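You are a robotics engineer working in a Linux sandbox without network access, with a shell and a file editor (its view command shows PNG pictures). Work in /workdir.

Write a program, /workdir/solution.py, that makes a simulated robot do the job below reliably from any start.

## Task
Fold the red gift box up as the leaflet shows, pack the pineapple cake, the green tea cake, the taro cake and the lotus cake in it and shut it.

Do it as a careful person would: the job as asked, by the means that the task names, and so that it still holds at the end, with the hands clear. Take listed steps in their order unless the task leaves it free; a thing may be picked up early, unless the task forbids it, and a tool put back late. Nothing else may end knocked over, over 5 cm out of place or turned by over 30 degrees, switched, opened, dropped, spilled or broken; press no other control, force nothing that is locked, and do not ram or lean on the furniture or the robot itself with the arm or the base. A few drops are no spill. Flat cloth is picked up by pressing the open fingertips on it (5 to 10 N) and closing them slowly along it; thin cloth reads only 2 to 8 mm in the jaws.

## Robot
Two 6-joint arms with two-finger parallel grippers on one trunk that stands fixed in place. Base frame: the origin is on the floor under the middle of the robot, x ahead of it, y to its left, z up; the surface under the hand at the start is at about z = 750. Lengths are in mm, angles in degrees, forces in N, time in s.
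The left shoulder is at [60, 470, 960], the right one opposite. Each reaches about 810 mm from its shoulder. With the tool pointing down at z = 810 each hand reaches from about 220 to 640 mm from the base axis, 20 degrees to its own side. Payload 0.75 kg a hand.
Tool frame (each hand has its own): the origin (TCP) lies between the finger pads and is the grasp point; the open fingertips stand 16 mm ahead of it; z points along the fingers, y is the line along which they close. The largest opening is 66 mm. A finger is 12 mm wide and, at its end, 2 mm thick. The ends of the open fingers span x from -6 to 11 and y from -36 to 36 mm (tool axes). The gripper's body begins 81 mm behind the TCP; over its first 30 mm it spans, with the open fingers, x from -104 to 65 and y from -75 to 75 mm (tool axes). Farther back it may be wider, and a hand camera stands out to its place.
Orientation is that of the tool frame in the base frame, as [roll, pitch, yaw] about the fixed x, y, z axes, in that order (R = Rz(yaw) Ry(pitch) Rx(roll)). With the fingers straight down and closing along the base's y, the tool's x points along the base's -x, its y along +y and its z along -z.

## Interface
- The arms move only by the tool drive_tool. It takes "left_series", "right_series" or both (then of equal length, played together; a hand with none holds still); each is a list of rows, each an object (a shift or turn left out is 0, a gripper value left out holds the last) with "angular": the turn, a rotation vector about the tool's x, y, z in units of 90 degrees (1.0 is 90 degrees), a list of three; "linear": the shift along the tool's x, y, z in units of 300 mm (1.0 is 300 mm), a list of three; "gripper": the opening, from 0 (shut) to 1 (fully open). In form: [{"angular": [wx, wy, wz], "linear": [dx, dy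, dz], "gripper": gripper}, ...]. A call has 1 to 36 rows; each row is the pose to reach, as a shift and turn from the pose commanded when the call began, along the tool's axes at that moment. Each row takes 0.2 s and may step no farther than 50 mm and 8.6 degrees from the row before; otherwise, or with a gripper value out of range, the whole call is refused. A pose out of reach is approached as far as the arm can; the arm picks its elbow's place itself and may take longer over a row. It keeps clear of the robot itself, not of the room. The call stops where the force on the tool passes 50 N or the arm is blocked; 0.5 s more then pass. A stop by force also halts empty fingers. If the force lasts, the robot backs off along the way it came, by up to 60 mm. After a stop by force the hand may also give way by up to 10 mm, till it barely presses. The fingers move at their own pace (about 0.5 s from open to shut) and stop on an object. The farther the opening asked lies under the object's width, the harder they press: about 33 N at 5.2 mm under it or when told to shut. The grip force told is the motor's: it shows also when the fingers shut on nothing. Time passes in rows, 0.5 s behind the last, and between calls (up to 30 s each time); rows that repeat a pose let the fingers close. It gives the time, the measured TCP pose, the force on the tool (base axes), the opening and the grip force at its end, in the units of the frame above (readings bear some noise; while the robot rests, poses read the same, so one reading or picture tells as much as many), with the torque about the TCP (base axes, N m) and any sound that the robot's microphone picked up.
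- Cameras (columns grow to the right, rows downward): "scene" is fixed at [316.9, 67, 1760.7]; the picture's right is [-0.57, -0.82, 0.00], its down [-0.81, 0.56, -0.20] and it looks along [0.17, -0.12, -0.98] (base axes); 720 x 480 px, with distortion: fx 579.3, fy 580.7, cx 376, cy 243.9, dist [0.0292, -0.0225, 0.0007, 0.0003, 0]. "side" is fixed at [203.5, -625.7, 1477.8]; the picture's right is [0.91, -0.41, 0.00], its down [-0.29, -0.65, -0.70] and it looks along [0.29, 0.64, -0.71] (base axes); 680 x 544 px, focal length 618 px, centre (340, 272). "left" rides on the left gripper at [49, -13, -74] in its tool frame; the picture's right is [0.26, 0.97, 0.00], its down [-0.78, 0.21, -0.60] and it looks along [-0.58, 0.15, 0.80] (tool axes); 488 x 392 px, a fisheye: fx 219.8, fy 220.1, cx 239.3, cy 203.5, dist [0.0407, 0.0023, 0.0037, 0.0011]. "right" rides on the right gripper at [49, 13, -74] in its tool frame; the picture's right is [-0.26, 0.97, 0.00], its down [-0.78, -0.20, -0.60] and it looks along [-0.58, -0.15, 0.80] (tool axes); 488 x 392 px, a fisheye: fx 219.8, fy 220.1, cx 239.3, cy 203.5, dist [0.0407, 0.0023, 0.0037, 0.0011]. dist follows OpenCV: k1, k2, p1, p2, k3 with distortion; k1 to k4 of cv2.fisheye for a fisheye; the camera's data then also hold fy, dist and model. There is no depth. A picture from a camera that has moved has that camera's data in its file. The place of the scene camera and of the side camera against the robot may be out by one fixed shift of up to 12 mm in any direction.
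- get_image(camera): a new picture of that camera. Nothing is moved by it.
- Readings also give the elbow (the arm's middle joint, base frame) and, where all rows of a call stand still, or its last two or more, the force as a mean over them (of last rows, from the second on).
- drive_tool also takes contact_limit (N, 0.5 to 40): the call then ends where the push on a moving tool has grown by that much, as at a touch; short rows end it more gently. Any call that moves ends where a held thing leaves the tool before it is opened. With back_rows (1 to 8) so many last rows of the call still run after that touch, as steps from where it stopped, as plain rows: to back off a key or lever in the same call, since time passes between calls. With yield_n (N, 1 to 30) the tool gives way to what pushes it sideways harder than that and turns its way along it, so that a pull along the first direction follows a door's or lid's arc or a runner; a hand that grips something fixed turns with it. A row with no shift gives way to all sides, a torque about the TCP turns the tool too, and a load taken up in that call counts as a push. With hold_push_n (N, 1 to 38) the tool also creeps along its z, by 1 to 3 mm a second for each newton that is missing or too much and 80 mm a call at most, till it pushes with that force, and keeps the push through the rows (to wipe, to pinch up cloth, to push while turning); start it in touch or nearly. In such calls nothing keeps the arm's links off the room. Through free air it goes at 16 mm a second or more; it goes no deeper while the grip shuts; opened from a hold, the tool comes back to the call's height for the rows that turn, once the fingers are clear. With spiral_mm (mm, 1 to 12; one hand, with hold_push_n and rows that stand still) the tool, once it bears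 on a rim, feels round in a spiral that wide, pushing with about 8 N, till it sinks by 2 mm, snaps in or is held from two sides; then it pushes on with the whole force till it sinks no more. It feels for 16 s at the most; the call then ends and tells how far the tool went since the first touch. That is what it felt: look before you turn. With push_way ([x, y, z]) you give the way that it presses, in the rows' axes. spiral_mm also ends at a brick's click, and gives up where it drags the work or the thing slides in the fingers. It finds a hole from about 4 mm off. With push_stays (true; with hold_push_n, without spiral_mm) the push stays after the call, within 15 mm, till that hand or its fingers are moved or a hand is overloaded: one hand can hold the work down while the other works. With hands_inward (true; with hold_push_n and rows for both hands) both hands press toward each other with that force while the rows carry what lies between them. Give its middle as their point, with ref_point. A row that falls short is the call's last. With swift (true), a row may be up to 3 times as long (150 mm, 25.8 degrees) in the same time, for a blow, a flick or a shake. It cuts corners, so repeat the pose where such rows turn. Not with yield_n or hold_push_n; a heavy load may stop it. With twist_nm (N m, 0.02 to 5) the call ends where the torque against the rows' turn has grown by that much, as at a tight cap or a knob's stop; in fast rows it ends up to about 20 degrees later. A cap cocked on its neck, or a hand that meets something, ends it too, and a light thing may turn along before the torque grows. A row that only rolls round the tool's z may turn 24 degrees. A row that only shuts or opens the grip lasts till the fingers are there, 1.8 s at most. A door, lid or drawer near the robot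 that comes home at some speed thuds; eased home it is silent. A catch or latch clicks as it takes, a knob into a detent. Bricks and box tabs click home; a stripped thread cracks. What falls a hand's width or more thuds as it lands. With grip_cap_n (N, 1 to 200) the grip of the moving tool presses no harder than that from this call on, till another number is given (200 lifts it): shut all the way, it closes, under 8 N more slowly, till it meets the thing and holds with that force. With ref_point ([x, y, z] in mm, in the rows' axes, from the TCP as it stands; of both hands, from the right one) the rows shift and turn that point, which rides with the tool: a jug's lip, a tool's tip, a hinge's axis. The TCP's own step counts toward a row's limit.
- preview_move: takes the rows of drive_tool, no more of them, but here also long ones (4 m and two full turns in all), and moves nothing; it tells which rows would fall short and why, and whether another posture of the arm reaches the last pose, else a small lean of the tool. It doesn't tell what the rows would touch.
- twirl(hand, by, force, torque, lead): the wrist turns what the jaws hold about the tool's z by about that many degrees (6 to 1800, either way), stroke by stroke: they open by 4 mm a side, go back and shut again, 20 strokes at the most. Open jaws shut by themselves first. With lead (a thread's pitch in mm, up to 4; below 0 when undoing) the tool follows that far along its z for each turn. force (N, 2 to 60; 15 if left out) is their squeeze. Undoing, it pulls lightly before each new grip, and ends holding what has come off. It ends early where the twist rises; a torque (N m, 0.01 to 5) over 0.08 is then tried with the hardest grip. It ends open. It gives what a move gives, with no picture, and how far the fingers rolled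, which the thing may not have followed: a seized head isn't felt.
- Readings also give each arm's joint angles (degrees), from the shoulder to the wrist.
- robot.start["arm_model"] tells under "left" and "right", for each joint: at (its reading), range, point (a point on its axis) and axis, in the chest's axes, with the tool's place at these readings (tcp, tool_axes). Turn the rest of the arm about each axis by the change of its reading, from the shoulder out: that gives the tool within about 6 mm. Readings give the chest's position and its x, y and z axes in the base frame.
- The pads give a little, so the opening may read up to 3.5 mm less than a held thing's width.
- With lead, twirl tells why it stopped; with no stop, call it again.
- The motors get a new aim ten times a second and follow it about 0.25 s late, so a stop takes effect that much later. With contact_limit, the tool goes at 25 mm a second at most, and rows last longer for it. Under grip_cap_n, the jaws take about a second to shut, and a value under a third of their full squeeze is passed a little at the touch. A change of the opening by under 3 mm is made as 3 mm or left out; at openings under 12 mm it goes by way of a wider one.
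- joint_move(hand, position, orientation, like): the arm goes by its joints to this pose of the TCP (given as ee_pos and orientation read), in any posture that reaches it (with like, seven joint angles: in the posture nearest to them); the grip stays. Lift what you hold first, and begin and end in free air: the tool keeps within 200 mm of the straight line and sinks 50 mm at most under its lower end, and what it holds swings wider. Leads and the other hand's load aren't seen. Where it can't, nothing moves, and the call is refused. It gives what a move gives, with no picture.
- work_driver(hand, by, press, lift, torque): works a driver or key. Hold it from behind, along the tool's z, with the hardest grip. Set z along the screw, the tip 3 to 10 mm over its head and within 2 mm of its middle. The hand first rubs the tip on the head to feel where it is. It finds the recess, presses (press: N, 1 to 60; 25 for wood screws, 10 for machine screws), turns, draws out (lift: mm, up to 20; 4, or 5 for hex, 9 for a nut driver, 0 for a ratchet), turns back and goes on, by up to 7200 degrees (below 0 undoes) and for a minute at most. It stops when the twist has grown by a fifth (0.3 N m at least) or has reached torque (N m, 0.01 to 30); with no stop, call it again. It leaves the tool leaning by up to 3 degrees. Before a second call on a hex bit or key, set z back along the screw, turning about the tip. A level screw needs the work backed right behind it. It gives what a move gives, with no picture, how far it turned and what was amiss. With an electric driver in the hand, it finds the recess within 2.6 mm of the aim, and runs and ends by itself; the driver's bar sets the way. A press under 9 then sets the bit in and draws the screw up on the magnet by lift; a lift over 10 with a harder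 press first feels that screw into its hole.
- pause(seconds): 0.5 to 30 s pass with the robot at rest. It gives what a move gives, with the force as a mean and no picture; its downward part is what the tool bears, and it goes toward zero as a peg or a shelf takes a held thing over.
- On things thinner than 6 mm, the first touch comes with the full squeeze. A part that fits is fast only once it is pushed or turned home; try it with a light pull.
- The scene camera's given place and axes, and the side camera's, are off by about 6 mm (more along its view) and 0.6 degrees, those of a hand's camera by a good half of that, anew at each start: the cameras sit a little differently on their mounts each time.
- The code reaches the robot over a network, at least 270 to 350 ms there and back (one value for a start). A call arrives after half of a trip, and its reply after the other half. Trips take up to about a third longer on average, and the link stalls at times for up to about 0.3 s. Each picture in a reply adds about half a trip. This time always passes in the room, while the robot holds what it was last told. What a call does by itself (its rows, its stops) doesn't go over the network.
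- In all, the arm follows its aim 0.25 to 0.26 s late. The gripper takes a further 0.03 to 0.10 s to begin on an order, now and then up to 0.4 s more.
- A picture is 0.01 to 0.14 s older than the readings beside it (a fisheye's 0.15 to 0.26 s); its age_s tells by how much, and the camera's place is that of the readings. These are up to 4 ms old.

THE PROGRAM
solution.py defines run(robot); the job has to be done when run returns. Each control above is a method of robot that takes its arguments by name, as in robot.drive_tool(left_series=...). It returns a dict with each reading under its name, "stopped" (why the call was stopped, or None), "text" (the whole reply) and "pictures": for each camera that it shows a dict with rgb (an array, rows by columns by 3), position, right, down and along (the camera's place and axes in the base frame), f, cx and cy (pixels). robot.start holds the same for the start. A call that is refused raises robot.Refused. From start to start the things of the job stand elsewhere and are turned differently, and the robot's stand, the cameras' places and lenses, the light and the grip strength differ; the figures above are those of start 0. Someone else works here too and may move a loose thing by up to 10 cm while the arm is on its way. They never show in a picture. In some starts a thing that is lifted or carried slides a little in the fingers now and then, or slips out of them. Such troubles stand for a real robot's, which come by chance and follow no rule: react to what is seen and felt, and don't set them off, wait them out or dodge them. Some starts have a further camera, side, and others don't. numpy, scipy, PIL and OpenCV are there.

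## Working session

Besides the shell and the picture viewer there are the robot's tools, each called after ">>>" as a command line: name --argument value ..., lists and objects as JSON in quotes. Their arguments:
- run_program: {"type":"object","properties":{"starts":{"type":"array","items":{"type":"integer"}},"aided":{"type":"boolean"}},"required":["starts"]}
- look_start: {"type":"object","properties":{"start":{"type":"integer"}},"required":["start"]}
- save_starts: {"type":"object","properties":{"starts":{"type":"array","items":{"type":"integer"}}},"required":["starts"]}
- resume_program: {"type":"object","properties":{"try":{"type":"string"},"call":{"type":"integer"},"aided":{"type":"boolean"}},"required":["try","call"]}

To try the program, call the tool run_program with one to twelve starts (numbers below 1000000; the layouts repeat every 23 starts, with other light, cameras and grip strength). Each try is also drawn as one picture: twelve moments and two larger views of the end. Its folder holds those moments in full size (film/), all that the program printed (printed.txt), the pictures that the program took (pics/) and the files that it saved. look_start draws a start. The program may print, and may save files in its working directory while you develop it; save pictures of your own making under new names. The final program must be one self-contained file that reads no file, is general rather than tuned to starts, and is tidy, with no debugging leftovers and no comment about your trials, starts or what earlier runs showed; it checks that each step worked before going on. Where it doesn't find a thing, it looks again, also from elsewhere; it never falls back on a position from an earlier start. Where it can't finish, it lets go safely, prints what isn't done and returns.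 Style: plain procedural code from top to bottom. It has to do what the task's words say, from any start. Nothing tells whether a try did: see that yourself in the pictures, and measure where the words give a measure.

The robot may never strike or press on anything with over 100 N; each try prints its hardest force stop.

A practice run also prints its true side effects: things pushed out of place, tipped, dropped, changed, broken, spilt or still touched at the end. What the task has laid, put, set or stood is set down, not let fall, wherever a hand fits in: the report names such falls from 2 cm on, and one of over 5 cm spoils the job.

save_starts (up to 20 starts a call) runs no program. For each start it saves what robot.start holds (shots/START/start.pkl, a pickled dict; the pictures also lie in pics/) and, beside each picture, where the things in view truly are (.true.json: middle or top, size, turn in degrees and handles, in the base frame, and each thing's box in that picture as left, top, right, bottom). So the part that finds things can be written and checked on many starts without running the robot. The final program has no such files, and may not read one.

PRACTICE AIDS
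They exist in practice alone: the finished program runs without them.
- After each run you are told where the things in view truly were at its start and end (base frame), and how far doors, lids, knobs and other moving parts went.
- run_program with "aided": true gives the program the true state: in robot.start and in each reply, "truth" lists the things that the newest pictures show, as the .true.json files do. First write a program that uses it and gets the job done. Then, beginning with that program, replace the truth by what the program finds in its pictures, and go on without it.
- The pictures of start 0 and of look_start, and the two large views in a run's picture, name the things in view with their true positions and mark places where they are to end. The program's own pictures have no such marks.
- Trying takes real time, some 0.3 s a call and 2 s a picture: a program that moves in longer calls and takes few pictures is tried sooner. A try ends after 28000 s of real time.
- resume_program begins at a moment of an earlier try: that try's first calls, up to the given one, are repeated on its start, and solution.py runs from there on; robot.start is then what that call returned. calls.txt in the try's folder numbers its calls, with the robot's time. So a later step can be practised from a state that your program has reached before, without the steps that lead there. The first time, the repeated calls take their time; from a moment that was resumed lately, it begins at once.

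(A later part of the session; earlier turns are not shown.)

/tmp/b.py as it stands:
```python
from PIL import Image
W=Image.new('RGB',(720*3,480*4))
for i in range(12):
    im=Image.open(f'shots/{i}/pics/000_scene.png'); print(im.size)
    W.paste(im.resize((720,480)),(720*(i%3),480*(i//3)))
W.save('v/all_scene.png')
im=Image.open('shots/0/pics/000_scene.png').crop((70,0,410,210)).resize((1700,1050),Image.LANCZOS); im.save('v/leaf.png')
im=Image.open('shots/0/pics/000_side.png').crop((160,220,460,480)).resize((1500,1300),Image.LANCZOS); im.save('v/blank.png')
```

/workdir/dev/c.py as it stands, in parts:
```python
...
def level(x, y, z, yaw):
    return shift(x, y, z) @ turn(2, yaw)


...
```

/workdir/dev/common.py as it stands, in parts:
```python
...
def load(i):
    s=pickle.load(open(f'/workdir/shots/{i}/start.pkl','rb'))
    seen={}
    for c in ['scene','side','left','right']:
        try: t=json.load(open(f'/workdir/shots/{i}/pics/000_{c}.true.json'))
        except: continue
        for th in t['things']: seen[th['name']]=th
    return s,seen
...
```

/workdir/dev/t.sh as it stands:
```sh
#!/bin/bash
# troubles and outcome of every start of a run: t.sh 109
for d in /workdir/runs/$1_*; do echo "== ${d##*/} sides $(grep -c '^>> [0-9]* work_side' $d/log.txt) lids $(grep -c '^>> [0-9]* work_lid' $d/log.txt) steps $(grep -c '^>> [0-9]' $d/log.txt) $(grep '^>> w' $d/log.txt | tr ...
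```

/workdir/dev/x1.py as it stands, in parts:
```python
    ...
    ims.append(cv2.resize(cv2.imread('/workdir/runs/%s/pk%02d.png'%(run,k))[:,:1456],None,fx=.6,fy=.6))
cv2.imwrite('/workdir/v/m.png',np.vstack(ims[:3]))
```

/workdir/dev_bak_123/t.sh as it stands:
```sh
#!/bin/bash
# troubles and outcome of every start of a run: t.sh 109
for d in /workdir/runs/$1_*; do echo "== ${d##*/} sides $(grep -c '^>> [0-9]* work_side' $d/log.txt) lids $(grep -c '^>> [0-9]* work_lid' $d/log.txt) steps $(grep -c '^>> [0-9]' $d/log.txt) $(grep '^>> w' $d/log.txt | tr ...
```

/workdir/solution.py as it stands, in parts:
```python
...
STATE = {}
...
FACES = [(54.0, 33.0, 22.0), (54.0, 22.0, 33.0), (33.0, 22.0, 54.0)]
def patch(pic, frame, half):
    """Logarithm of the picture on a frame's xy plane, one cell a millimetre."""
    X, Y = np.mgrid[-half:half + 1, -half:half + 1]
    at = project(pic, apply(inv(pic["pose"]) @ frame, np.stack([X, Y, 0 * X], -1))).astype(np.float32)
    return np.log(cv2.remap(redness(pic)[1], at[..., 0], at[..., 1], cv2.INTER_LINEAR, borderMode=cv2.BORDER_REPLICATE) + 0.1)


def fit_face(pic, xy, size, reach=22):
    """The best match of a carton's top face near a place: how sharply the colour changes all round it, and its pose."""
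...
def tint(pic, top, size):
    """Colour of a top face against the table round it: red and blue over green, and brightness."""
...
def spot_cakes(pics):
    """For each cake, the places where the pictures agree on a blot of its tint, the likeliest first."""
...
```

>>> run_program --starts '[1014,1015,1016,1017,1018,1019,1020,1021]'

```text
start 1014: the program ran to its end; ended at 1367 s after 648 calls; force stops 0; side effects: none; picture: runs/133_start1014/film.png
truly, at the start (base frame, mm): red gift box middle [396.0, 18.0, 743.0], turned -35.0 degrees; pineapple cake middle [324.0, 535.0, 752.0], turned -56.0 degrees; red gift box inside top [398.0, 21.0, 744.0], turned -35.0 degrees; green tea cake middle [367.0, 406.0, 752.0], turned -96.0 degrees; taro cake middle [414.0, -206.0, 752.0], turned 29.0 degrees; lotus cake middle [595.0, -188.0, 752.0], turned 42.0 degrees; red gift box left lid wing middle [411.0, 205.0, 743.0], turned to 0.0 degrees (shut 90.0, open 0.0); red gift box left front ear middle [262.0, 16.0, 743.0], turned to -0.0 degrees (shut 90.0, open 0.0); red gift box front wall middle [349.0, -47.0, 743.0], turned to 0.0 degrees (shut 90.0, open 0.0); red gift box tuck flap middle [532.0, 209.0, 743.0], turned to -0.0 degrees (shut 90.0, open 0.0); red gift box lid middle [488.0, 148.0, 743.0], turned to -0.0 degrees (shut 90.0, open 0.0); red gift box left back ear middle [353.0, 145.0, 743.0], turned to 0.0 degrees (shut 90.0, open 0.0); red gift box left outer wall middle [302.0, 85.0, 743.0], turned to -0.0 degrees (shut 90.0, open 0.0); red gift box left wall top middle [278.0, 102.0, 743.0], turned to 0.0 degrees (shut 90.0, open 0.0); red gift box back wall middle [443.0, 84.0, 743.0], turned to -0.0 degrees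 (shut 90.0, open 0.0); red gift box left inner wall middle [254.0, 119.0, 743.0], turned to 0.0 degrees (shut 90.0, open 0.0)
truly, at the end (base frame, mm): red gift box middle [392.0, 3.0, 743.0], turned 89.0 degrees; pineapple cake middle [324.0, 535.0, 752.0], turned -56.0 degrees; red gift box inside top [388.0, 3.0, 744.0], turned 89.0 degrees; green tea cake middle [372.0, -28.0, 755.0], turned -90.0 degrees; taro cake middle [407.0, -28.0, 755.0], turned 89.0 degrees; lotus cake middle [595.0, -188.0, 752.0], turned 42.0 degrees; red gift box right lid wing middle [301.0, 100.0, 835.0], turned to 0.3 degrees (shut 90.0, open 0.0); red gift box left lid wing middle [299.0, -92.0, 835.0], turned to 0.3 degrees (shut 90.0, open 0.0); red gift box right wall top middle [393.0, 88.0, 795.0], turned to 93.6 degrees (shut 90.0, open 0.0); red gift box left wall top middle [391.0, -83.0, 795.0], turned to 93.5 degrees (shut 90.0, open 0.0); red gift box right outer wall middle [393.0, 91.0, 769.0], turned to 89.5 degrees (shut 90.0, open 0.0); red gift box right front ear middle [423.0, 87.0, 768.0], turned to 89.5 degrees (shut 90.0, open 0.0); red gift box left outer wall middle [391.0, -86.0, 769.0], turned to 89.5 degrees (shut 90.0, open 0.0); red gift box right inner wall middle [393.0, 84.0, 769.0], turned to 85.6 degrees (shut 90.0, open 0.0); red gift box left inner wall middle [391.0, -79.0, 769.0], turned to 85.7 degrees (shut 90.0, open 0.0)
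truly, parts that move: red gift box left lid wing turns from 90 (shut) to 0 (open) degrees: 0 at the start, 0 to 0.4 on the way, 0.3 at the end; red gift box left front ear turns from 90 (shut) to 0 (open) degrees: -0 at the start, -47.2 to 153.6 on the way, 89.5 at the end; red gift box front wall turns from 90 (shut) to 0 (open) degrees: 0 at the start, 0 to 153.2 on the way, 89.4 at the end; red gift box tuck flap turns from 90 (shut) to 0 (open) degrees: -0 at the start, -1.5 to 4.9 on the way, -1.3 at the end; red gift box lid turns from 90 (shut) to 0 (open) degrees: -0 at the start, -89.9 to 73.5 on the way, -42.7 at the end; red gift box left back ear turns from 90 (shut) to 0 (open) degrees: 0 at the start, -26.1 to 163.1 on the way, 89.5 at the end; red gift box left outer wall turns from 90 (shut) to 0 (open) degrees: -0 at the start, -0 to 90.5 on the way, 89.5 at the end; red gift box left wall top turns from 90 (shut) to 0 (open) degrees: 0 at the start, 0 to 98.7 on the way, 93.5 at the end

start 1015: the program ran to its end; ended at 1220 s after 600 calls; force stops 0; side effects: none; picture: runs/133_start1015/film.png
truly, at the start (base frame, mm): red gift box middle [425.0, 109.0, 748.0], turned 113.0 degrees; pineapple cake middle [457.0, 338.0, 758.0], turned 148.0 degrees; red gift box inside top [421.0, 108.0, 750.0], turned 113.0 degrees; green tea cake middle [337.0, 352.0, 758.0], turned -103.0 degrees; taro cake middle [291.0, -192.0, 758.0], turned 65.0 degrees; lotus cake middle [413.0, -248.0, 758.0], turned -122.0 degrees; red gift box right inner wall middle [356.0, 269.0, 748.0], turned to 0.0 degrees (shut 90.0, open 0.0); red gift box right wall top middle [368.0, 242.0, 748.0], turned to 0.0 degrees (shut 90.0, open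 0.0); red gift box right front ear middle [455.0, 240.0, 748.0], turned to -0.0 degrees (shut 90.0, open 0.0); red gift box right outer wall middle [379.0, 215.0, 748.0], turned to -0.0 degrees (shut 90.0, open 0.0); red gift box left lid wing middle [315.0, -43.0, 748.0], turned to 0.0 degrees (shut 90.0, open 0.0); red gift box right back ear middle [309.0, 178.0, 748.0], turned to 0.0 degrees (shut 90.0, open 0.0); red gift box lid middle [278.0, 46.0, 748.0], turned to -0.0 degrees (shut 90.0, open 0.0); red gift box tuck flap middle [209.0, 17.0, 748.0], turned to -0.0 degrees (shut 90.0, open 0.0); red gift box left back ear middle [395.0, -22.0, 748.0], turned to 0.0 degrees (shut 90.0, open 0.0); red gift box front wall middle [498.0, 141.0, 748.0], turned to 0.0 degrees (shut 90.0, open 0.0)
truly, at the end (base frame, mm): red gift box left wall top middle [427.0, -53.0, 801.0], turned to 93.3 degrees (shut 90.0, open 0.0); red gift box right wall top middle [410.0, 116.0, 801.0], turned to 93.1 degrees (shut 90.0, open 0.0); red gift box left outer wall middle [427.0, -57.0, 775.0], turned to 89.5 degrees (shut 90.0, open 0.0); red gift box left lid wing middle [426.0, -45.0, 780.0], turned to 88.8 degrees (shut 90.0, open 0.0); red gift box left inner wall middle [426.0, -49.0, 775.0], turned to 85.9 degrees (shut 90.0, open 0.0); red gift box right outer wall middle [410.0, 120.0, 775.0], turned to 89.5 degrees (shut 90.0, open 0.0); red gift box right lid wing middle [411.0, 109.0, 780.0], turned to 88.8 degrees (shut 90.0, open 0.0); red gift box right inner wall middle [410.0, 113.0, 775.0], turned to 86.1 degrees (shut 90.0, open 0.0); red gift box lid middle [418.0, 32.0, 799.0], turned to 91.2 degrees (shut 90.0, open 0.0); red gift box back wall middle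 [365.0, 26.0, 775.0], turned to 91.3 degrees (shut 90.0, open 0.0); red gift box front wall middle [473.0, 37.0, 774.0], turned to 89.2 degrees (shut 90.0, open 0.0); leaflet middle [738.0, -5.0, 879.0], turned -86.0 degrees
truly, parts that move: red gift box right inner wall turns from 90 (shut) to 0 (open) degrees: 0 at the start, -0.6 to 124.6 on the way, 86.1 at the end; red gift box right wall top turns from 90 (shut) to 0 (open) degrees: 0 at the start, -2.5 to 94.8 on the way, 93.1 at the end; red gift box right front ear turns from 90 (shut) to 0 (open) degrees: -0 at the start, -43.6 to 154.2 on the way, 89.5 at the end; red gift box right outer wall turns from 90 (shut) to 0 (open) degrees: -0 at the start, -0 to 90.6 on the way, 89.5 at the end; red gift box left lid wing turns from 90 (shut) to 0 (open) degrees: 0 at the start, 0 to 96.7 on the way, 88.8 at the end; red gift box right back ear turns from 90 (shut) to 0 (open) degrees: 0 at the start, -34.3 to 164.6 on the way, 89.5 at the end; red gift box lid turns from 90 (shut) to 0 (open) degrees: -0 at the start, -97.9 to 91.4 on the way, 91.2 at the end; red gift box tuck flap turns from 90 (shut) to 0 (open) degrees: -0 at the start, -0.1 to 117.9 on the way, 88.3 at the end

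start 1016: the program ran to its end; ended at 1434 s after 698 calls; force stops 0; side effects: none; picture: runs/133_start1016/film.png
truly, at the start (base frame, mm): red gift box middle [414.0, -7.0, 755.0], turned 16.0 degrees; pineapple cake middle [604.0, 150.0, 764.0], turned 23.0 degrees; red gift box inside top [413.0, -3.0, 756.0], turned 16.0 degrees; green tea cake middle [350.0, 337.0, 764.0], turned -51.0 degrees; taro cake middle [561.0, -367.0, 764.0], turned -66.0 degrees; lotus cake middle [405.0, -479.0, 764.0], turned 7.0 degrees; red gift box back wall middle [391.0, 70.0, 755.0], turned to -0.0 degrees (shut 90.0, open 0.0); red gift box left back ear middle [287.0, 39.0, 755.0], turned to 0.0 degrees (shut 90.0, open 0.0); red gift box lid middle [369.0, 146.0, 755.0], turned to -0.0 degrees (shut 90.0, open 0.0); red gift box left lid wing middle [276.0, 120.0, 755.0], turned to 0.0 degrees (shut 90.0, open 0.0); red gift box left outer wall middle [303.0, -39.0, 755.0], turned to -0.0 degrees (shut 90.0, open 0.0); red gift box left wall top middle [275.0, -48.0, 755.0], turned to 0.0 degrees (shut 90.0, open 0.0); red gift box tuck flap middle [348.0, 218.0, 755.0], turned to -0.0 degrees (shut 90.0, open 0.0); red gift box right back ear middle [496.0, 99.0, 755.0], turned to 0.0 degrees (shut 90.0, open 0.0); red gift box right lid wing middle [461.0, 174.0, 755.0], turned to 0.0 degrees (shut 90.0, open 0.0); red gift box left inner wall middle [246.0, -56.0, 755.0], turned to 0.0 degrees (shut 90.0, open 0.0)
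truly, at the end (base frame, mm): red gift box right wall top middle [422.0, 110.0, 808.0], turned to 92.7 degrees (shut 90.0, open 0.0); red gift box left wall top middle [422.0, -60.0, 808.0], turned to 93.6 degrees (shut 90.0, open 0.0); red gift box right outer wall middle [422.0, 114.0, 781.0], turned to 89.5 degrees (shut 90.0, open 0.0); red gift box right lid wing middle [421.0, 102.0, 786.0], turned to 88.8 degrees (shut 90.0, open 0.0); red gift box right inner wall middle [422.0, 106.0, 781.0], turned to 86.5 degrees (shut 90.0, open 0.0); red gift box left outer wall middle [422.0, -63.0, 781.0], turned to 89.5 degrees (shut 90.0, open 0.0); red gift box left lid wing middle [421.0, -52.0, 786.0], turned to 88.8 degrees (shut 90.0, open 0.0); red gift box left inner wall middle [422.0, -56.0, 781.0], turned to 85.6 degrees (shut 90.0, open 0.0); red gift box lid middle [421.0, 25.0, 805.0], turned to 91.5 degrees (shut 90.0, open 0.0); red gift box back wall middle [368.0, 25.0, 781.0], turned to 91.0 degrees (shut 90.0, open 0.0); red gift box front wall middle [476.0, 25.0, 781.0], turned to 89.4 degrees (shut 90.0, open 0.0); leaflet middle [749.0, -11.0, 886.0], turned -95.0 degrees
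truly, parts that move: red gift box back wall turns from 90 (shut) to 0 (open) degrees: -0 at the start, -0 to 154 on the way, 91 at the end; red gift box left back ear turns from 90 (shut) to 0 (open) degrees: 0 at the start, -32.6 to 161.3 on the way, 89.5 at the end; red gift box lid turns from 90 (shut) to 0 (open) degrees: -0 at the start, -89.4 to 91.5 on the way, 91.5 at the end; red gift box left lid wing turns from 90 (shut) to 0 (open) degrees: 0 at the start, 0 to 97 on the way, 88.8 at the end; red gift box left outer wall turns from 90 (shut) to 0 (open) degrees: -0 at the start, -0 to 90.5 on the way, 89.5 at the end; red gift box left wall top turns from 90 (shut) to 0 (open) degrees: 0 at the start, -0.2 to 98.1 on the way, 93.6 at the end; red gift box tuck flap turns from 90 (shut) to 0 (open) degrees: -0 at the start, -1.5 to 119.2 on the way, 88 at the end; red gift box right back ear turns from 90 (shut) to 0 (open) degrees: 0 at the start, -49.4 to 165.3 on the way, 89.5 at the end

start 1017: the program ran to its end; ended at 1386 s after 653 calls; force stops 0; side effects: none; picture: runs/133_start1017/film.png
truly, at the start (base frame, mm): red gift box middle [327.0, 13.0, 754.0], turned -96.0 degrees; pineapple cake middle [473.0, 276.0, 763.0], turned 3.0 degrees; red gift box inside top [331.0, 13.0, 755.0], turned -96.0 degrees; green tea cake middle [386.0, 324.0, 763.0], turned -165.0 degrees; taro cake middle [287.0, -253.0, 763.0], turned 47.0 degrees; lotus cake middle [537.0, -143.0, 763.0], turned 50.0 degrees; red gift box right front ear middle [237.0, -87.0, 754.0], turned to -0.0 degrees (shut 90.0, open 0.0); red gift box right outer wall middle [316.0, -101.0, 754.0], turned to -0.0 degrees (shut 90.0, open 0.0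); red gift box right wall top middle [313.0, -131.0, 754.0], turned to 0.0 degrees (shut 90.0, open 0.0); red gift box right inner wall middle [310.0, -160.0, 754.0], turned to 0.0 degrees (shut 90.0, open 0.0); red gift box left inner wall middle [344.0, 187.0, 754.0], turned to 0.0 degrees (shut 90.0, open 0.0); red gift box left wall top middle [341.0, 157.0, 754.0], turned to 0.0 degrees (shut 90.0, open 0.0); red gift box left front ear middle [259.0, 129.0, 754.0], turned to -0.0 degrees (shut 90.0, open 0.0); red gift box left outer wall middle [338.0, 128.0, 754.0], turned to -0.0 degrees (shut 90.0, open 0.0); red gift box right back ear middle [395.0, -102.0, 754.0], turned to 0.0 degrees (shut 90.0, open 0.0); red gift box front wall middle [247.0, 21.0, 754.0], turned to 0.0 degrees (shut 90.0, open 0.0)
truly, at the end (base frame, mm): red gift box right wall top middle [407.0, 118.0, 807.0], turned to 93.3 degrees (shut 90.0, open 0.0); red gift box left wall top middle [423.0, -52.0, 807.0], turned to 92.7 degrees (shut 90.0, open 0.0); red gift box right outer wall middle [406.0, 121.0, 781.0], turned to 89.5 degrees (shut 90.0, open 0.0); red gift box right lid wing middle [407.0, 110.0, 785.0], turned to 88.8 degrees (shut 90.0, open 0.0); red gift box right inner wall middle [407.0, 114.0, 781.0], turned to 85.9 degrees (shut 90.0, open 0.0); red gift box left outer wall middle [423.0, -55.0, 781.0], turned to 89.5 degrees (shut 90.0, open 0.0); red gift box left lid wing middle [422.0, -44.0, 785.0], turned to 88.8 degrees (shut 90.0, open 0.0); red gift box left inner wall middle [423.0, -48.0, 781.0], turned to 86.5 degrees (shut 90.0, open 0.0); red gift box lid middle [414.0, 33.0, 805.0], turned to 91.3 degrees (shut 90.0, open 0.0); red gift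 box front wall middle [469.0, 39.0, 780.0], turned to 89.2 degrees (shut 90.0, open 0.0); red gift box back wall middle [362.0, 28.0, 781.0], turned to 91.2 degrees (shut 90.0, open 0.0); leaflet middle [789.0, -43.0, 885.0], turned -87.0 degrees
truly, parts that move: red gift box right front ear turns from 90 (shut) to 0 (open) degrees: -0 at the start, -51.5 to 153.2 on the way, 89.4 at the end; red gift box right outer wall turns from 90 (shut) to 0 (open) degrees: -0 at the start, -0 to 90.6 on the way, 89.5 at the end; red gift box right wall top turns from 90 (shut) to 0 (open) degrees: 0 at the start, -2.4 to 95 on the way, 93.3 at the end; red gift box right inner wall turns from 90 (shut) to 0 (open) degrees: 0 at the start, -0.6 to 128.9 on the way, 85.9 at the end; red gift box left inner wall turns from 90 (shut) to 0 (open) degrees: 0 at the start, -0.1 to 116.7 on the way, 86.5 at the end; red gift box left wall top turns from 90 (shut) to 0 (open) degrees: 0 at the start, -2.9 to 95.2 on the way, 92.7 at the end; red gift box left front ear turns from 90 (shut) to 0 (open) degrees: -0 at the start, -51.5 to 155.6 on the way, 89.5 at the end; red gift box left outer wall turns from 90 (shut) to 0 (open) degrees: -0 at the start, -0.2 to 90.5 on the way, 89.5 at the end

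start 1018: the program ran to its end; ended at 638 s after 335 calls; force stops 0; side effects: none; picture: runs/133_start1018/film.png
truly, at the start (base frame, mm): red gift box middle [400.0, -163.0, 755.0], turned -56.0 degrees; pineapple cake middle [513.0, 206.0, 764.0], turned 11.0 degrees; red gift box inside top [403.0, -161.0, 756.0], turned -56.0 degrees; green tea cake middle [588.0, 127.0, 764.0], turned -1.0 degrees; taro cake middle [369.0, -386.0, 764.0], turned -53.0 degrees; lotus cake middle [606.0, -351.0, 764.0], turned 29.0 degrees; red gift box right front ear middle [395.0, -297.0, 755.0], turned to -0.0 degrees (shut 90.0, open 0.0); red gift box left inner wall middle [302.0, -19.0, 755.0], turned to 0.0 degrees (shut 90.0, open 0.0); red gift box front wall middle [333.0, -208.0, 755.0], turned to 0.0 degrees (shut 90.0, open 0.0); red gift box left wall top middle [318.0, -43.0, 755.0], turned to 0.0 degrees (shut 90.0, open 0.0); red gift box right outer wall middle [464.0, -259.0, 755.0], turned to -0.0 degrees (shut 90.0, open 0.0); red gift box right wall top middle [481.0, -283.0, 755.0], turned to 0.0 degrees (shut 90.0, open 0.0); red gift box left outer wall middle [335.0, -68.0, 755.0], turned to -0.0 degrees (shut 90.0, open 0.0); red gift box right inner wall middle [497.0, -308.0, 755.0], turned to 0.0 degrees (shut 90.0, open 0.0); red gift box left back ear middle [404.0, -29.0, 755.0], turned to 0.0 degrees (shut 90.0, open 0.0); red gift box left front ear middle [273.0, -118.0, 755.0], turned to -0.0 degrees (shut 90.0, open 0.0)
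truly, at the end (base frame, mm): red gift box middle [334.0, -65.0, 755.0], turned 0.0 degrees; pineapple cake middle [335.0, 335.0, 764.0], turned 10.0 degrees; red gift box inside top [334.0, -61.0, 757.0], turned 0.0 degrees; green tea cake middle [454.0, 335.0, 764.0], turned 0.0 degrees; taro cake middle [334.0, -437.0, 764.0], turned -53.0 degrees; lotus cake middle [606.0, -351.0, 764.0], turned 29.0 degrees; red gift box tuck flap middle [334.0, 169.0, 755.0], turned to -0.1 degrees (shut 90.0, open 0.0); red gift box right front ear middle [443.0, -144.0, 755.0], turned to 0.0 degrees (shut 90.0, open 0.0); red gift box front wall middle [335.0, -145.0, 755.0], turned to 0.0 degrees (shut 90.0, open 0.0); red gift box right lid wing middle [430.0, 96.0, 755.0], turned to 0.1 degrees (shut 90.0, open 0.0); red gift box lid middle [334.0, 94.0, 755.0], turned to 0.0 degrees (shut 90.0, open 0.0); red gift box left front ear middle [226.0, -145.0, 755.0], turned to 0.0 degrees (shut 90.0, open 0.0)
truly, parts that move: red gift box right front ear turns from 90 (shut) to 0 (open) degrees: -0 at the start, -0 to -0 on the way, 0 at the end; red gift box left inner wall turns from 90 (shut) to 0 (open) degrees: 0 at the start, 0 to 0 on the way, 0 at the end; red gift box front wall turns from 90 (shut) to 0 (open) degrees: 0 at the start, 0 to 0 on the way, 0 at the end; red gift box left wall top turns from 90 (shut) to 0 (open) degrees: 0 at the start, 0 to 0 on the way, -0 at the end; red gift box right outer wall turns from 90 (shut) to 0 (open) degrees: -0 at the start, -0 to -0 on the way, -0 at the end; red gift box right wall top turns from 90 (shut) to 0 (open) degrees: 0 at the start, 0 to 0.1 on the way, 0.1 at the end; red gift box left outer wall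 turns from 90 (shut) to 0 (open) degrees: -0 at the start, -0 to -0 on the way, 0 at the end; red gift box right inner wall turns from 90 (shut) to 0 (open) degrees: 0 at the start, 0 to 0 on the way, 0 at the end

start 1019: the program ran to its end; ended at 1176 s after 565 calls; force stops 0; side effects: none; picture: runs/133_start1019/film.png
truly, at the start (base frame, mm): red gift box middle [411.0, 58.0, 753.0], turned -169.0 degrees; pineapple cake middle [373.0, 391.0, 762.0], turned -165.0 degrees; red gift box inside top [411.0, 54.0, 754.0], turned -169.0 degrees; green tea cake middle [296.0, 235.0, 762.0], turned 136.0 degrees; taro cake middle [631.0, -230.0, 762.0], turned 41.0 degrees; lotus cake middle [378.0, -290.0, 762.0], turned -42.0 degrees; red gift box front wall middle [396.0, 137.0, 753.0], turned to 0.0 degrees (shut 90.0, open 0.0); red gift box right front ear middle [289.0, 116.0, 753.0], turned to -0.0 degrees (shut 90.0, open 0.0); red gift box left front ear middle [502.0, 156.0, 753.0], turned to -0.0 degrees (shut 90.0, open 0.0); red gift box right outer wall middle [297.0, 37.0, 753.0], turned to -0.0 degrees (shut 90.0, open 0.0); red gift box right wall top middle [268.0, 31.0, 753.0], turned to -0.0 degrees (shut 90.0, open 0.0); red gift box left outer wall middle [524.0, 79.0, 753.0], turned to -0.0 degrees (shut 90.0, open 0.0); red gift box right inner wall middle [239.0, 26.0, 753.0], turned to -0.0 degrees (shut 90.0, open 0.0); red gift box left wall top middle [553.0, 85.0, 753.0], turned to 0.0 degrees (shut 90.0, open 0.0); red gift box right back ear middle [319.0, -40.0, 753.0], turned to 0.0 degrees (shut 90.0, open 0.0); red gift box back wall middle [425.0, -21.0, 753.0], turned to -0.0 degrees (shut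 90.0, open 0.0)
truly, at the end (base frame, mm): red gift box left wall top middle [423.0, -56.0, 805.0], turned to 93.3 degrees (shut 90.0, open 0.0); red gift box right wall top middle [427.0, 114.0, 805.0], turned to 93.4 degrees (shut 90.0, open 0.0); red gift box left outer wall middle [423.0, -60.0, 779.0], turned to 89.5 degrees (shut 90.0, open 0.0); red gift box right outer wall middle [428.0, 117.0, 779.0], turned to 89.5 degrees (shut 90.0, open 0.0); red gift box left lid wing middle [423.0, -49.0, 784.0], turned to 88.8 degrees (shut 90.0, open 0.0); red gift box right lid wing middle [427.0, 106.0, 784.0], turned to 88.8 degrees (shut 90.0, open 0.0); red gift box left inner wall middle [423.0, -53.0, 779.0], turned to 85.9 degrees (shut 90.0, open 0.0); red gift box right inner wall middle [427.0, 110.0, 779.0], turned to 85.8 degrees (shut 90.0, open 0.0); red gift box lid middle [425.0, 29.0, 803.0], turned to 91.5 degrees (shut 90.0, open 0.0); red gift box back wall middle [372.0, 30.0, 779.0], turned to 91.1 degrees (shut 90.0, open 0.0); red gift box front wall middle [480.0, 28.0, 779.0], turned to 89.3 degrees (shut 90.0, open 0.0)
truly, parts that move: red gift box front wall turns from 90 (shut) to 0 (open) degrees: 0 at the start, 0 to 151.7 on the way, 89.3 at the end; red gift box right front ear turns from 90 (shut) to 0 (open) degrees: -0 at the start, -43.6 to 154.5 on the way, 89.5 at the end; red gift box left front ear turns from 90 (shut) to 0 (open) degrees: -0 at the start, -43.6 to 154.9 on the way, 89.5 at the end; red gift box right outer wall turns from 90 (shut) to 0 (open) degrees: -0 at the start, -0 to 90.6 on the way, 89.5 at the end; red gift box right wall top turns from 90 (shut) to 0 (open) degrees: -0 at the start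, -2.4 to 94.9 on the way, 93.4 at the end; red gift box left outer wall turns from 90 (shut) to 0 (open) degrees: -0 at the start, -0 to 90.6 on the way, 89.5 at the end; red gift box right inner wall turns from 90 (shut) to 0 (open) degrees: -0 at the start, -0 to 124.2 on the way, 85.8 at the end; red gift box left wall top turns from 90 (shut) to 0 (open) degrees: 0 at the start, -2.6 to 95.1 on the way, 93.3 at the end

start 1020: the program ran to its end; ended at 1100 s after 553 calls; force stops 0; side effects: none; picture: runs/133_start1020/film.png
truly, at the start (base frame, mm): red gift box middle [376.0, -95.0, 750.0], turned -3.0 degrees; pineapple cake middle [340.0, 262.0, 760.0], turned 91.0 degrees; red gift box inside top [376.0, -91.0, 752.0], turned -3.0 degrees; green tea cake middle [547.0, 113.0, 760.0], turned 47.0 degrees; taro cake middle [385.0, -346.0, 760.0], turned -118.0 degrees; lotus cake middle [495.0, -254.0, 760.0], turned 103.0 degrees; red gift box lid middle [383.0, 64.0, 750.0], turned to -0.0 degrees (shut 90.0, open 0.0); red gift box left lid wing middle [287.0, 69.0, 750.0], turned to 0.0 degrees (shut 90.0, open 0.0); red gift box back wall middle [380.0, -15.0, 750.0], turned to -0.0 degrees (shut 90.0, open 0.0); red gift box tuck flap middle [386.0, 139.0, 750.0], turned to -0.0 degrees (shut 90.0, open 0.0); red gift box left back ear middle [271.0, -12.0, 750.0], turned to 0.0 degrees (shut 90.0, open 0.0); red gift box right lid wing middle [479.0, 61.0, 750.0], turned to 0.0 degrees (shut 90.0, open 0.0); red gift box right back ear middle [488.0, -21.0, 750.0], turned to 0.0 degrees (shut 90.0, open 0.0); red gift box left outer wall middle [261.0, -90.0, 750.0], turned to -0.0 degrees (shut 90.0, open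 0.0); red gift box left wall top middle [231.0, -89.0, 750.0], turned to -0.0 degrees (shut 90.0, open 0.0); red gift box left inner wall middle [202.0, -88.0, 750.0], turned to -0.0 degrees (shut 90.0, open 0.0)
truly, at the end (base frame, mm): red gift box middle [401.0, -98.0, 750.0], turned 87.0 degrees; pineapple cake middle [345.0, 337.0, 760.0], turned 91.0 degrees; red gift box inside top [397.0, -98.0, 752.0], turned 87.0 degrees; green tea cake middle [463.0, 338.0, 760.0], turned 46.0 degrees; taro cake middle [385.0, -346.0, 760.0], turned -118.0 degrees; lotus cake middle [349.0, -475.0, 760.0], turned 103.0 degrees; red gift box left inner wall middle [393.0, -272.0, 751.0], turned to 0.4 degrees (shut 90.0, open 0.0); red gift box left lid wing middle [280.0, -189.0, 824.0], turned to 1.1 degrees (shut 90.0, open 0.0); red gift box left wall top middle [394.0, -243.0, 750.0], turned to 0.6 degrees (shut 90.0, open 0.0); red gift box left front ear middle [434.0, -196.0, 779.0], turned to 61.6 degrees (shut 90.0, open 0.0); red gift box left back ear middle [356.0, -191.0, 780.0], turned to 64.6 degrees (shut 90.0, open 0.0); red gift box left outer wall middle [396.0, -213.0, 750.0], turned to 0.4 degrees (shut 90.0, open 0.0); red gift box lid middle [286.0, -93.0, 824.0], turned to -49.8 degrees (shut 90.0, open 0.0); red gift box front wall middle [459.0, -101.0, 776.0], turned to 79.8 degrees (shut 90.0, open 0.0); red gift box back wall middle [340.0, -96.0, 776.0], turned to 74.9 degrees (shut 90.0, open 0.0); red gift box tuck flap middle [217.0, -90.0, 855.0], turned to -1.2 degrees (shut 90.0, open 0.0)
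truly, parts that move: red gift box lid turns from 90 (shut) to 0 (open) degrees: -0 at the start, -99.8 to 34.4 on the way, -49.8 at the end; red gift box left lid wing turns from 90 (shut) to 0 (open) degrees: 0 at the start, 0 to 7.1 on the way, 1.1 at the end; red gift box back wall turns from 90 (shut) to 0 (open) degrees: -0 at the start, -1.7 to 159.8 on the way, 74.9 at the end; red gift box tuck flap turns from 90 (shut) to 0 (open) degrees: -0 at the start, -1.3 to 0.7 on the way, -1.2 at the end; red gift box left back ear turns from 90 (shut) to 0 (open) degrees: 0 at the start, -33.4 to 161.8 on the way, 64.6 at the end; red gift box right lid wing turns from 90 (shut) to 0 (open) degrees: 0 at the start, 0 to 7.1 on the way, 1 at the end; red gift box right back ear turns from 90 (shut) to 0 (open) degrees: 0 at the start, -71.2 to 163.9 on the way, 84.7 at the end; red gift box left outer wall turns from 90 (shut) to 0 (open) degrees: -0 at the start, -0 to 6.7 on the way, 0.4 at the end

start 1021: the program ran to its end; ended at 1538 s after 740 calls; force stops 0; side effects: none; picture: runs/133_start1021/film.png
truly, at the start (base frame, mm): red gift box middle [341.0, 117.0, 742.0], turned -70.0 degrees; pineapple cake middle [498.0, 359.0, 751.0], turned 29.0 degrees; red gift box inside top [345.0, 119.0, 743.0], turned -70.0 degrees; green tea cake middle [397.0, 380.0, 751.0], turned 122.0 degrees; taro cake middle [307.0, -188.0, 751.0], turned 107.0 degrees; lotus cake middle [450.0, -161.0, 751.0], turned 150.0 degrees; red gift box right inner wall middle [401.0, -46.0, 742.0], turned to 0.0 degrees (shut 90.0, open 0.0); red gift box right wall top middle [391.0, -19.0, 742.0], turned to 0.0 degrees (shut 90.0, open 0.0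); red gift box right front ear middle [304.0, -12.0, 742.0], turned to -0.0 degrees (shut 90.0, open 0.0); red gift box right outer wall middle [381.0, 9.0, 742.0], turned to -0.0 degrees (shut 90.0, open 0.0); red gift box right back ear middle [453.0, 43.0, 742.0], turned to 0.0 degrees (shut 90.0, open 0.0); red gift box front wall middle [266.0, 90.0, 742.0], turned to 0.0 degrees (shut 90.0, open 0.0); red gift box back wall middle [417.0, 145.0, 742.0], turned to -0.0 degrees (shut 90.0, open 0.0); red gift box left wall top middle [291.0, 253.0, 742.0], turned to 0.0 degrees (shut 90.0, open 0.0); red gift box left outer wall middle [301.0, 225.0, 742.0], turned to -0.0 degrees (shut 90.0, open 0.0); red gift box left inner wall middle [281.0, 281.0, 742.0], turned to 0.0 degrees (shut 90.0, open 0.0)
truly, at the end (base frame, mm): red gift box middle [457.0, 27.0, 742.0], turned 90.0 degrees; pineapple cake middle [477.0, 64.0, 754.0], turned 92.0 degrees; green tea cake middle [432.0, 62.0, 754.0], turned 89.0 degrees; taro cake middle [474.0, -5.0, 754.0], turned 89.0 degrees; lotus cake middle [425.0, -6.0, 754.0], turned 89.0 degrees; red gift box right lid wing middle [434.0, 106.0, 843.0], turned to 84.9 degrees (shut 90.0, open 0.0); red gift box right wall top middle [457.0, 113.0, 795.0], turned to 92.4 degrees (shut 90.0, open 0.0); red gift box tuck flap middle [450.0, 27.0, 900.0], turned to 67.7 degrees (shut 90.0, open 0.0); red gift box right outer wall middle [457.0, 116.0, 768.0], turned to 89.5 degrees (shut 90.0, open 0.0); red gift box left lid wing middle [435.0, -51.0, 843.0], turned to 86.5 degrees (shut 90.0, open 0.0); red gift box right inner wall middle [457.0, 109.0, 768.0], turned to 86.8 degrees (shut 90.0, open 0.0); leaflet middle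 [724.0, 224.0, 873.0], turned -74.0 degrees; red gift box lid middle [415.0, 27.0, 846.0], turned to 12.7 degrees (shut 90.0, open 0.0); red gift box left wall top middle [458.0, -58.0, 795.0], turned to 92.5 degrees (shut 90.0, open 0.0)
truly, parts that move: red gift box right inner wall turns from 90 (shut) to 0 (open) degrees: 0 at the start, -0.1 to 109.3 on the way, 86.8 at the end; red gift box right wall top turns from 90 (shut) to 0 (open) degrees: 0 at the start, 0 to 97.9 on the way, 92.4 at the end; red gift box right front ear turns from 90 (shut) to 0 (open) degrees: -0 at the start, -44.2 to 156 on the way, 89.5 at the end; red gift box right outer wall turns from 90 (shut) to 0 (open) degrees: -0 at the start, -0.5 to 90.5 on the way, 89.5 at the end; red gift box right back ear turns from 90 (shut) to 0 (open) degrees: 0 at the start, -48.8 to 165.6 on the way, 89.5 at the end; red gift box front wall turns from 90 (shut) to 0 (open) degrees: 0 at the start, 0 to 152.2 on the way, 89.6 at the end; red gift box back wall turns from 90 (shut) to 0 (open) degrees: -0 at the start, -0.7 to 153.4 on the way, 90.4 at the end; red gift box left wall top turns from 90 (shut) to 0 (open) degrees: 0 at the start, -0.7 to 97.8 on the way, 92.5 at the end
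```

```bash
cd /workdir/dev && ./t.sh 133
```

```text
== 133_start1014 sides 6 lids 0 steps 35  w 21.0 w 20.0
TROUBLE the green tea cake isn't in the fingers ['pack:1460', 'pick:1414']
TROUBLE the lotus cake is out of reach ['pack:1454', 'park:1434', 'pick:1391']
TROUBLE the lotus cake is out of reach ['pack:1454', 'park:1434', 'pick:1391']
TROUBLE not found: lotus ['pack_cakes:1745', 'find_cakes:1884', 'find_cakes:1367']
Not done: pack the cakes; shut the lid.
== 133_start1015 sides 6 lids 1 steps 40  w 19.5 w 18.5
The box is folded, packed and shut.
== 133_start1016 sides 6 lids 1 steps 43  w 20.1 w 19.5
TROUBLE stopped in row 7 (left hand): the held thing left the tool ['pack:1466']
TROUBLE the pineapple cake isn't in the fingers ['pack:1460', 'pick:1414']
The box is folded, packed and shut.
== 133_start1017 sides 6 lids 1 steps 42  w 9.4 w 18.6
The box is folded, packed and shut.
== 133_start1018 sides 0 lids 0 steps 22 
TROUBLE stopped in row 4 (right hand): the force on the tool changed by as much as was asked ['push_blank:865']
TROUBLE stopped in row 4 (right hand): the force on the tool changed by as much as was asked ['push_blank:865']
TROUBLE stopped in row 4 (right hand): the force on the tool changed by as much as was asked ['push_blank:865']
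TROUBLE stopped in row 4 (right hand): the force on the tool changed by as much as was asked ['push_blank:865']
TROUBLE the flat box doesn't slide into place ['place_blank:1648']
Not done: bring the flat box to hand; raise the front wall; 
== 133_start1019 sides 6 lids 1 steps 37  w 8.3 w 7.9
The box is folded, packed and shut.
== 133_start1020 sides 9 lids 0 steps 35 
TROUBLE the side wall isn't in the fingers ['work_side:1717', 'roll_side:1135']
TROUBLE the side wall isn't in the fingers ['work_side:1717', 'roll_side:1135']
TROUBLE the side wall isn't in the fingers ['work_side:1717', 'roll_side:1135']
TROUBLE the side wall isn't in the fingers ['work_side:1717', 'roll_side:1135']
TROUBLE the side wall isn't in the fingers ['work_side:1717', 'roll_side:1135']
TROUBLE the side wall isn't in the fingers ['work_side:1717', 'roll_side:1135']
TROUBLE the side wall isn't in the fingers ['work_side:1717', 'roll_side:1135']
TROUBLE a side wall doesn't click in ['fold_side:1734']
Not done: roll the left side wall in; roll the right side wa
== 133_start1021 sides 6 lids 4 steps 49  w 20.4 w 19.0
TROUBLE a place is out of the left hand's reach [ 39.7  67.7  28.8  33.3  76.8 128.2] ['work_lid:1585', 'lead_tuck:1576', 'command_for:315', 'joints_for:289']
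TROUBLE the lid doesn't stay shut ['shut_lid:1776']
Not done: shut the lid.
```

```bash
cd /workdir/dev; grep "found\|near\|>> .*pa[rc]k\|TROU" ../runs/133_start1014/log.txt | cut -c1-150; sed -n '1,/^def choose_grasp/p' p.py
```

```text
found (31s, 28 pics) p[327.9 531.1] g[369.6 405.5] t[ 422.3 -205.6] l[743.3 469.9]
>> 84 park taro
  near taro [ 422.  -205.1]
>> 437 pack_cakes
>> 443 pack taro
  near taro [ 338.5 -336.5]
>> 469 pack green tea
  near green tea [367.2 406.8]
TROUBLE the green tea cake isn't in the fingers ['pack:1460', 'pick:1414']
found (3s, 8 pics) g[303.8 428.1]
>> 507 pack green tea
  near green tea [299.4 433.2]
>> 529 pack lotus
TROUBLE the lotus cake is out of reach ['pack:1454', 'park:1434', 'pick:1391']
found (35s, 28 pics) l[743.3 469.9]
>> 587 pack lotus
TROUBLE the lotus cake is out of reach ['pack:1454', 'park:1434', 'pick:1391']
TROUBLE not found: lotus ['pack_cakes:1745', 'find_cakes:1884', 'find_cakes:1367']


# ---------------------------------------------------------------- the cakes

FACES = [(54.0, 33.0, 22.0), (54.0, 22.0, 33.0), (33.0, 22.0, 54.0)]


def patch(pic, frame, half):
    """Logarithm of the picture on a frame's xy plane, one cell a millimetre."""
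    X, Y = np.mgrid[-half:half + 1, -half:half + 1]
    at = project(pic, apply(inv(pic["pose"]) @ frame, np.stack([X, Y, 0 * X], -1))).astype(np.float32)
    return np.log(cv2.remap(redness(pic)[1], at[..., 0], at[..., 1], cv2.INTER_LINEAR, borderMode=cv2.BORDER_REPLICATE) + 0.1)


def fit_face(pic, xy, size, reach=22):
    """The best match of a carton's top face near a place: how sharply the colour changes all round it, and its pose."""
    a, b, half = int(size[0]), int(size[1]), reach + 32
    long, short = (a - 4) // 2 | 1, (b - 4) // 2 | 1

    def match(yaw):
        frame = level(*xy, STATE["box"][2, 3] + size[2], np.radians(yaw))
        image = cv2.GaussianBlur(patch(pic, frame, half), (0, 0), 0.8)
        image -= 0.8 * image.mean(2, keepdims=True)
        ends = np.linalg.norm(cv2.blur(np.gradient(image, axis=0), (short, 1)), axis=2)
        sides = np.linalg.norm(cv2.blur(np.gradient(image, axis=1), (1, long)), axis=2)
        edges = [np.roll(ends, (k, s * (short // 2)), (0, 1)) for k in (a // 2, a // 2 - a) for s in (1, -1)]
        edges += [np.roll(sides, (s * (long // 2), k), (0, 1)) for k in (b // 2, b // 2 - b) for s in (1, -1)]
        score = (8 / np.sum(1 / (np.array(edges) + 1e-6), 0))[32:-32, 32:-32]
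        i, j = np.unravel_index(np.argmax(score), score.shape)
        return score[i, j], yaw, frame @ shift(i - reach + a % 2 / 2, j - reach + b % 2 / 2, 0)

    yaw = max(map(match, range(0, 180, 5)), key=FIRST)[1]
    return max(map(match, range(yaw - 3, yaw + 4)), key=FIRST)[::2]


def tint(pic, top, size):
    """Colour of a top face against the table round it: red and blue over green, and brightness."""
    image = patch(pic, top, 55)
    a, b = int(size[0] / 2) - 3, int(size[1] / 2) - 3
    ring = np.vstack([image[0], image[-1], image[:, 0], image[:, -1]])
    table = np.median(ring[ring.min(1) >= np.median(ring.min(1))], 0)
    r, g, b = np.mean(image[55 - a:56 + a, 55 - b:56 + b], (0, 1)) - table
    return np.array([r - g, b - g, g])


TINTS = {"pineapple": (0.16, -0.92), "green tea": (-0.29, -0.38), "taro": (0.16, 0.33), "lotus": (0.06, -0.045)}


def check_cake(pic, name, xy, reach=22):
    """The named cake near a place in a picture: the sharpness of its edges, its top face and its size; None if it isn't there."""
    found = []
    for size in FACES:
        sharpness, top = fit_face(pic, xy, size, reach)
        colour = tint(pic, top, size)
        odd = np.log(complex(*colour[:2]) / complex(*TINTS[name]) + 1e-9)
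        if sharpness > 0.006 and abs(odd.real) < 1.1 and abs(odd.imag) < 0.55 and colour[2] > -1.1:
            found.append((sharpness * (1 if size == FACES[0] else 0.6), top, size))
    return max(found, key=FIRST, default=None)


def confirm_cake(pics, name, xy):
    """Like check_cake, for the fit that the other pictures bear out best, and with the sum of their sharpness."""
    fits = sorted(filter(None, (check_cake(pic, name, xy, 14) for pic in pics)), key=FIRST)
    backed = [(sum(sharpness for sharpness, T, faces in fits[:i] if faces == size and alike(T, top, 9)), top, size)
              for i, (_, top, size) in enumerate(fits)]
    return max(backed, key=FIRST, default=(0, None, None))


def alike(A, B, within):
    """Whether two poses of a cake's top face are nearly the same."""
    return np.linalg.norm((A - B)[:2, 3]) < within and abs(A[:2, 0] @ B[:2, 0]) > 0.975


def spot_cakes(pics):
    """For each cake, the places where the pictures agree on a blot of its tint, the likeliest first."""
    sums, count = dict.fromkeys(TINTS, 0), 0.3
    for pic in pics:
        red, even = (from_above(pic, image, STATE["box"][2, 3] + 18, 3.0) for image in redness(pic))
        seen = even.max(2) > 0.35
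        card = cv2.dilate(cv2.erode(np.uint8(red > 0.2), np.ones((4, 4))), np.ones((11, 11))) > 0
        chroma = np.log((even[..., ::2] + 0.1) / (even[..., 1:2] + 0.1)) * (seen & ~card)[..., None]
        table = [cv2.medianBlur(np.uint8(np.clip(128 + 400 * chroma[..., k], 0, 255)), 35) / 400 - 0.32 for k in (0, 1)]
        for name, colour in TINTS.items():
            share = (chroma[..., 0] - table[0] + 1j * (chroma[..., 1] - table[1])) / complex(*colour)
            blot = np.clip(share.real - 0.7 * np.abs(share.imag), -1, 1) * (seen & ~card) * np.where(np.abs(share) < 6, 1, -1)
            sums[name] += seen * (cv2.blur(blot, (11, 11)) - 2 * np.abs(cv2.blur(blot, (35, 35))))
        count += seen
    places = {}
    for name in TINTS:
        score = cv2.GaussianBlur(sums[name] / count, (0, 0), 1.5)
        peaks = np.argwhere((score == cv2.dilate(score, np.ones((21, 21)))) & (score > 0.1))
        spots = [3.0 * at - [0, 750] for at in sorted(peaks, key=lambda at: -score[tuple(at)])]
        places[name] = [xy for xy in spots if 200 < xy[0] < 760 and abs(xy[1]) < 650][:4]
    return places


def find_cakes(names):
    """Look the table over, from other places if need be, till the named cakes are found."""
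    pics, missing = [], list(names)
    for waists, enough in (((35, 0), 0.025), ((-20, 55), 0.02), ((15, 70), 0.01)):
        for waist in waists:
            for hands in ([HANDS] if waist < 40 else [HANDS[:1], HANDS[1:]]):
                rows = {hand: swing(hand, np.r_[np.radians(waist) * (hand in hands), HOME[1:]], 66) for hand in HANDS}
                send({hand: rows[hand] + rows[hand][-1:] for hand in HANDS})
                pics += [snap(name) for name in hands + tuple(STATE["fixed"])]
        places = spot_cakes(pics)
        for name in list(missing):
            support, *fit = max((confirm_cake(pics, name, xy) for xy in places[name]), key=FIRST, default=[0])
            if support > enough:
                STATE["cakes"][name] = fit
                missing.remove(name)
        if not missing:
            return pics
    raise Trouble("not found: " + ", ".join(missing))


def choose_grasp(top, packing):
```

```bash
cd /workdir/dev && ls an*.py | tail -3; ls ../runs/133_start1014/over*; sed -n '/^def redness/,/^def /p;/^def from_above/,/^def /p' c.py b.py k.py v.py | head -50; cat > an40.py <<'EOF'
import sys; sys.path.insert(0,'/workdir')
from solution import *
import solution as S, builtins
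print=builtins.print
f=sys.argv[1]
pics,box,truth=pickle.load(open(f,'rb')); STATE['box']=box
xy=np.array([float(sys.argv[3]),float(sys.argv[4])]); name=sys.argv[2]
print(box[2,3],spot_cakes(pics[:8])[name],spot_cakes(pics)[name])
ims=[]
for p in pics[:16]:
    s,top=fit_face(p,xy,FACES[0],14); print(p['name'],'%.3f'%s,top[:2,3],np.round(tint(p,top,FACES[0]),3).tolist())
    ims.append(cv2.resize(np.clip((np.exp(patch(p,level(*xy,box[2,3]+22,0),70))-0.1)*200,0,255).astype(np.uint8),None,fx=1.5,fy=1.5))
cv2.imwrite('/workdir/v/m.png',np.vstack([np.hstack(ims[:8]),np.hstack(ims[8:16])])[...,::-1] if len(ims)==16 else np.hstack(ims)[...,::-1])
EOF
python3 an40.py ../runs/133_start1014/over84.pkl lotus 595 -188
```

```text
an7.py
an8.py
an9.py
../runs/133_start1014/over507.pkl
../runs/133_start1014/over587.pkl
../runs/133_start1014/over84.pkl
def from_above(pic, image, z, cell):
    """The image laid out on the level plane z: rows along x from 0, columns along y from -750."""
    X, Y = np.meshgrid(np.arange(0, 900, cell), np.arange(-750, 750, cell), indexing="ij")
    at = project(pic, apply(inv(pic["pose"]), np.stack([X, Y, np.full(X.shape, z)], -1))).astype(np.float32)
    return cv2.remap(image, at[..., 0], at[..., 1], cv2.INTER_LINEAR)


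def search_blank(pic, z):
def redness(pic):
    """How much of each pixel is red card (0 to 1), and its brightness against the table's."""
    if "red" not in pic:
        rgb = cv2.GaussianBlur(pic["rgb"].astype(np.float32), (0, 0), 0.7)
        low = rgb.min(2)
        pale = rgb[(low > 0.55 * rgb.max(2)) & (low > 0.7 * np.percentile(low, 98))]
        rgb /= np.median(pale, 0) if len(pale) > 50 else 160.0
        rest = np.maximum(rgb[..., 1], 0.5 * (rgb[..., 1] + rgb[..., 2]))
        pic["even"] = rgb
        pic["red"] = (rgb[..., 0] - rest) / (rgb[..., 0] + rest + 0.15)
    return pic["red"], pic["even"]


def find_edges(pic, pixels, normals, reach):
741.2732770516666 [array([744., 330.]), array([ 579., -618.]), array([ 669., -618.]), array([ 720., -609.])] [array([747., 330.]), array([ 705., -612.]), array([ 603., -186.]), array([747., 489.])]
left 0.008 [ 596.8 -173.9] [0.0820000022649765, -0.03700000047683716, -1.222000002861023]
right 0.015 [ 601.1 -187.3] [0.07100000232458115, -0.0020000000949949026, 0.164000004529953]
scene 0.026 [ 601.8 -186.5] [0.06199999898672104, -0.0, 0.16099999845027924]
side 0.030 [ 602.5 -187.2] [0.04600000008940697, 0.006000000052154064, 0.18400000035762787]
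left 0.003 [ 611.5 -189.8] [0.017999999225139618, -0.028999999165534973, -0.3269999921321869]
right 0.016 [ 601.8 -186.5] [0.0689999982714653, 0.0020000000949949026, 0.1459999978542328]
scene 0.026 [ 601.8 -186.5] [0.06300000101327896, -0.004000000189989805, 0.14900000393390656]
side 0.030 [ 602.5 -187.3] [0.04800000041723251, 0.004999999888241291, 0.16699999570846558]
left 0.003 [ 604.5 -198.7] [0.013000000268220901, 0.012000000104308128, -0.04100000113248825]
right 0.010 [ 607.  -187.7] [0.010999999940395355, -0.014999999664723873, -2.177000045776367]
scene 0.026 [ 601.8 -186.5] [0.06300000101327896, -0.0020000000949949026, 0.15800000727176666]
side 0.030 [ 602.5 -187.3] [0.04699999839067459, 0.009999999776482582, 0.18000000715255737]
left 0.007 [ 601.  -187.1] [0.054999999701976776, 0.007000000216066837, 0.12300000339746475]
scene 0.025 [ 601.8 -186.5] [0.05900000035762787, -0.004000000189989805, 0.1550000011920929]
side 0.030 [ 602.5 -187.3] [0.04600000008940697, 0.004999999888241291, 0.16599999368190765]
right 0.013 [ 601.  -187.1] [0.06300000101327896, -0.003000000026077032, 0.16300000250339508]
```

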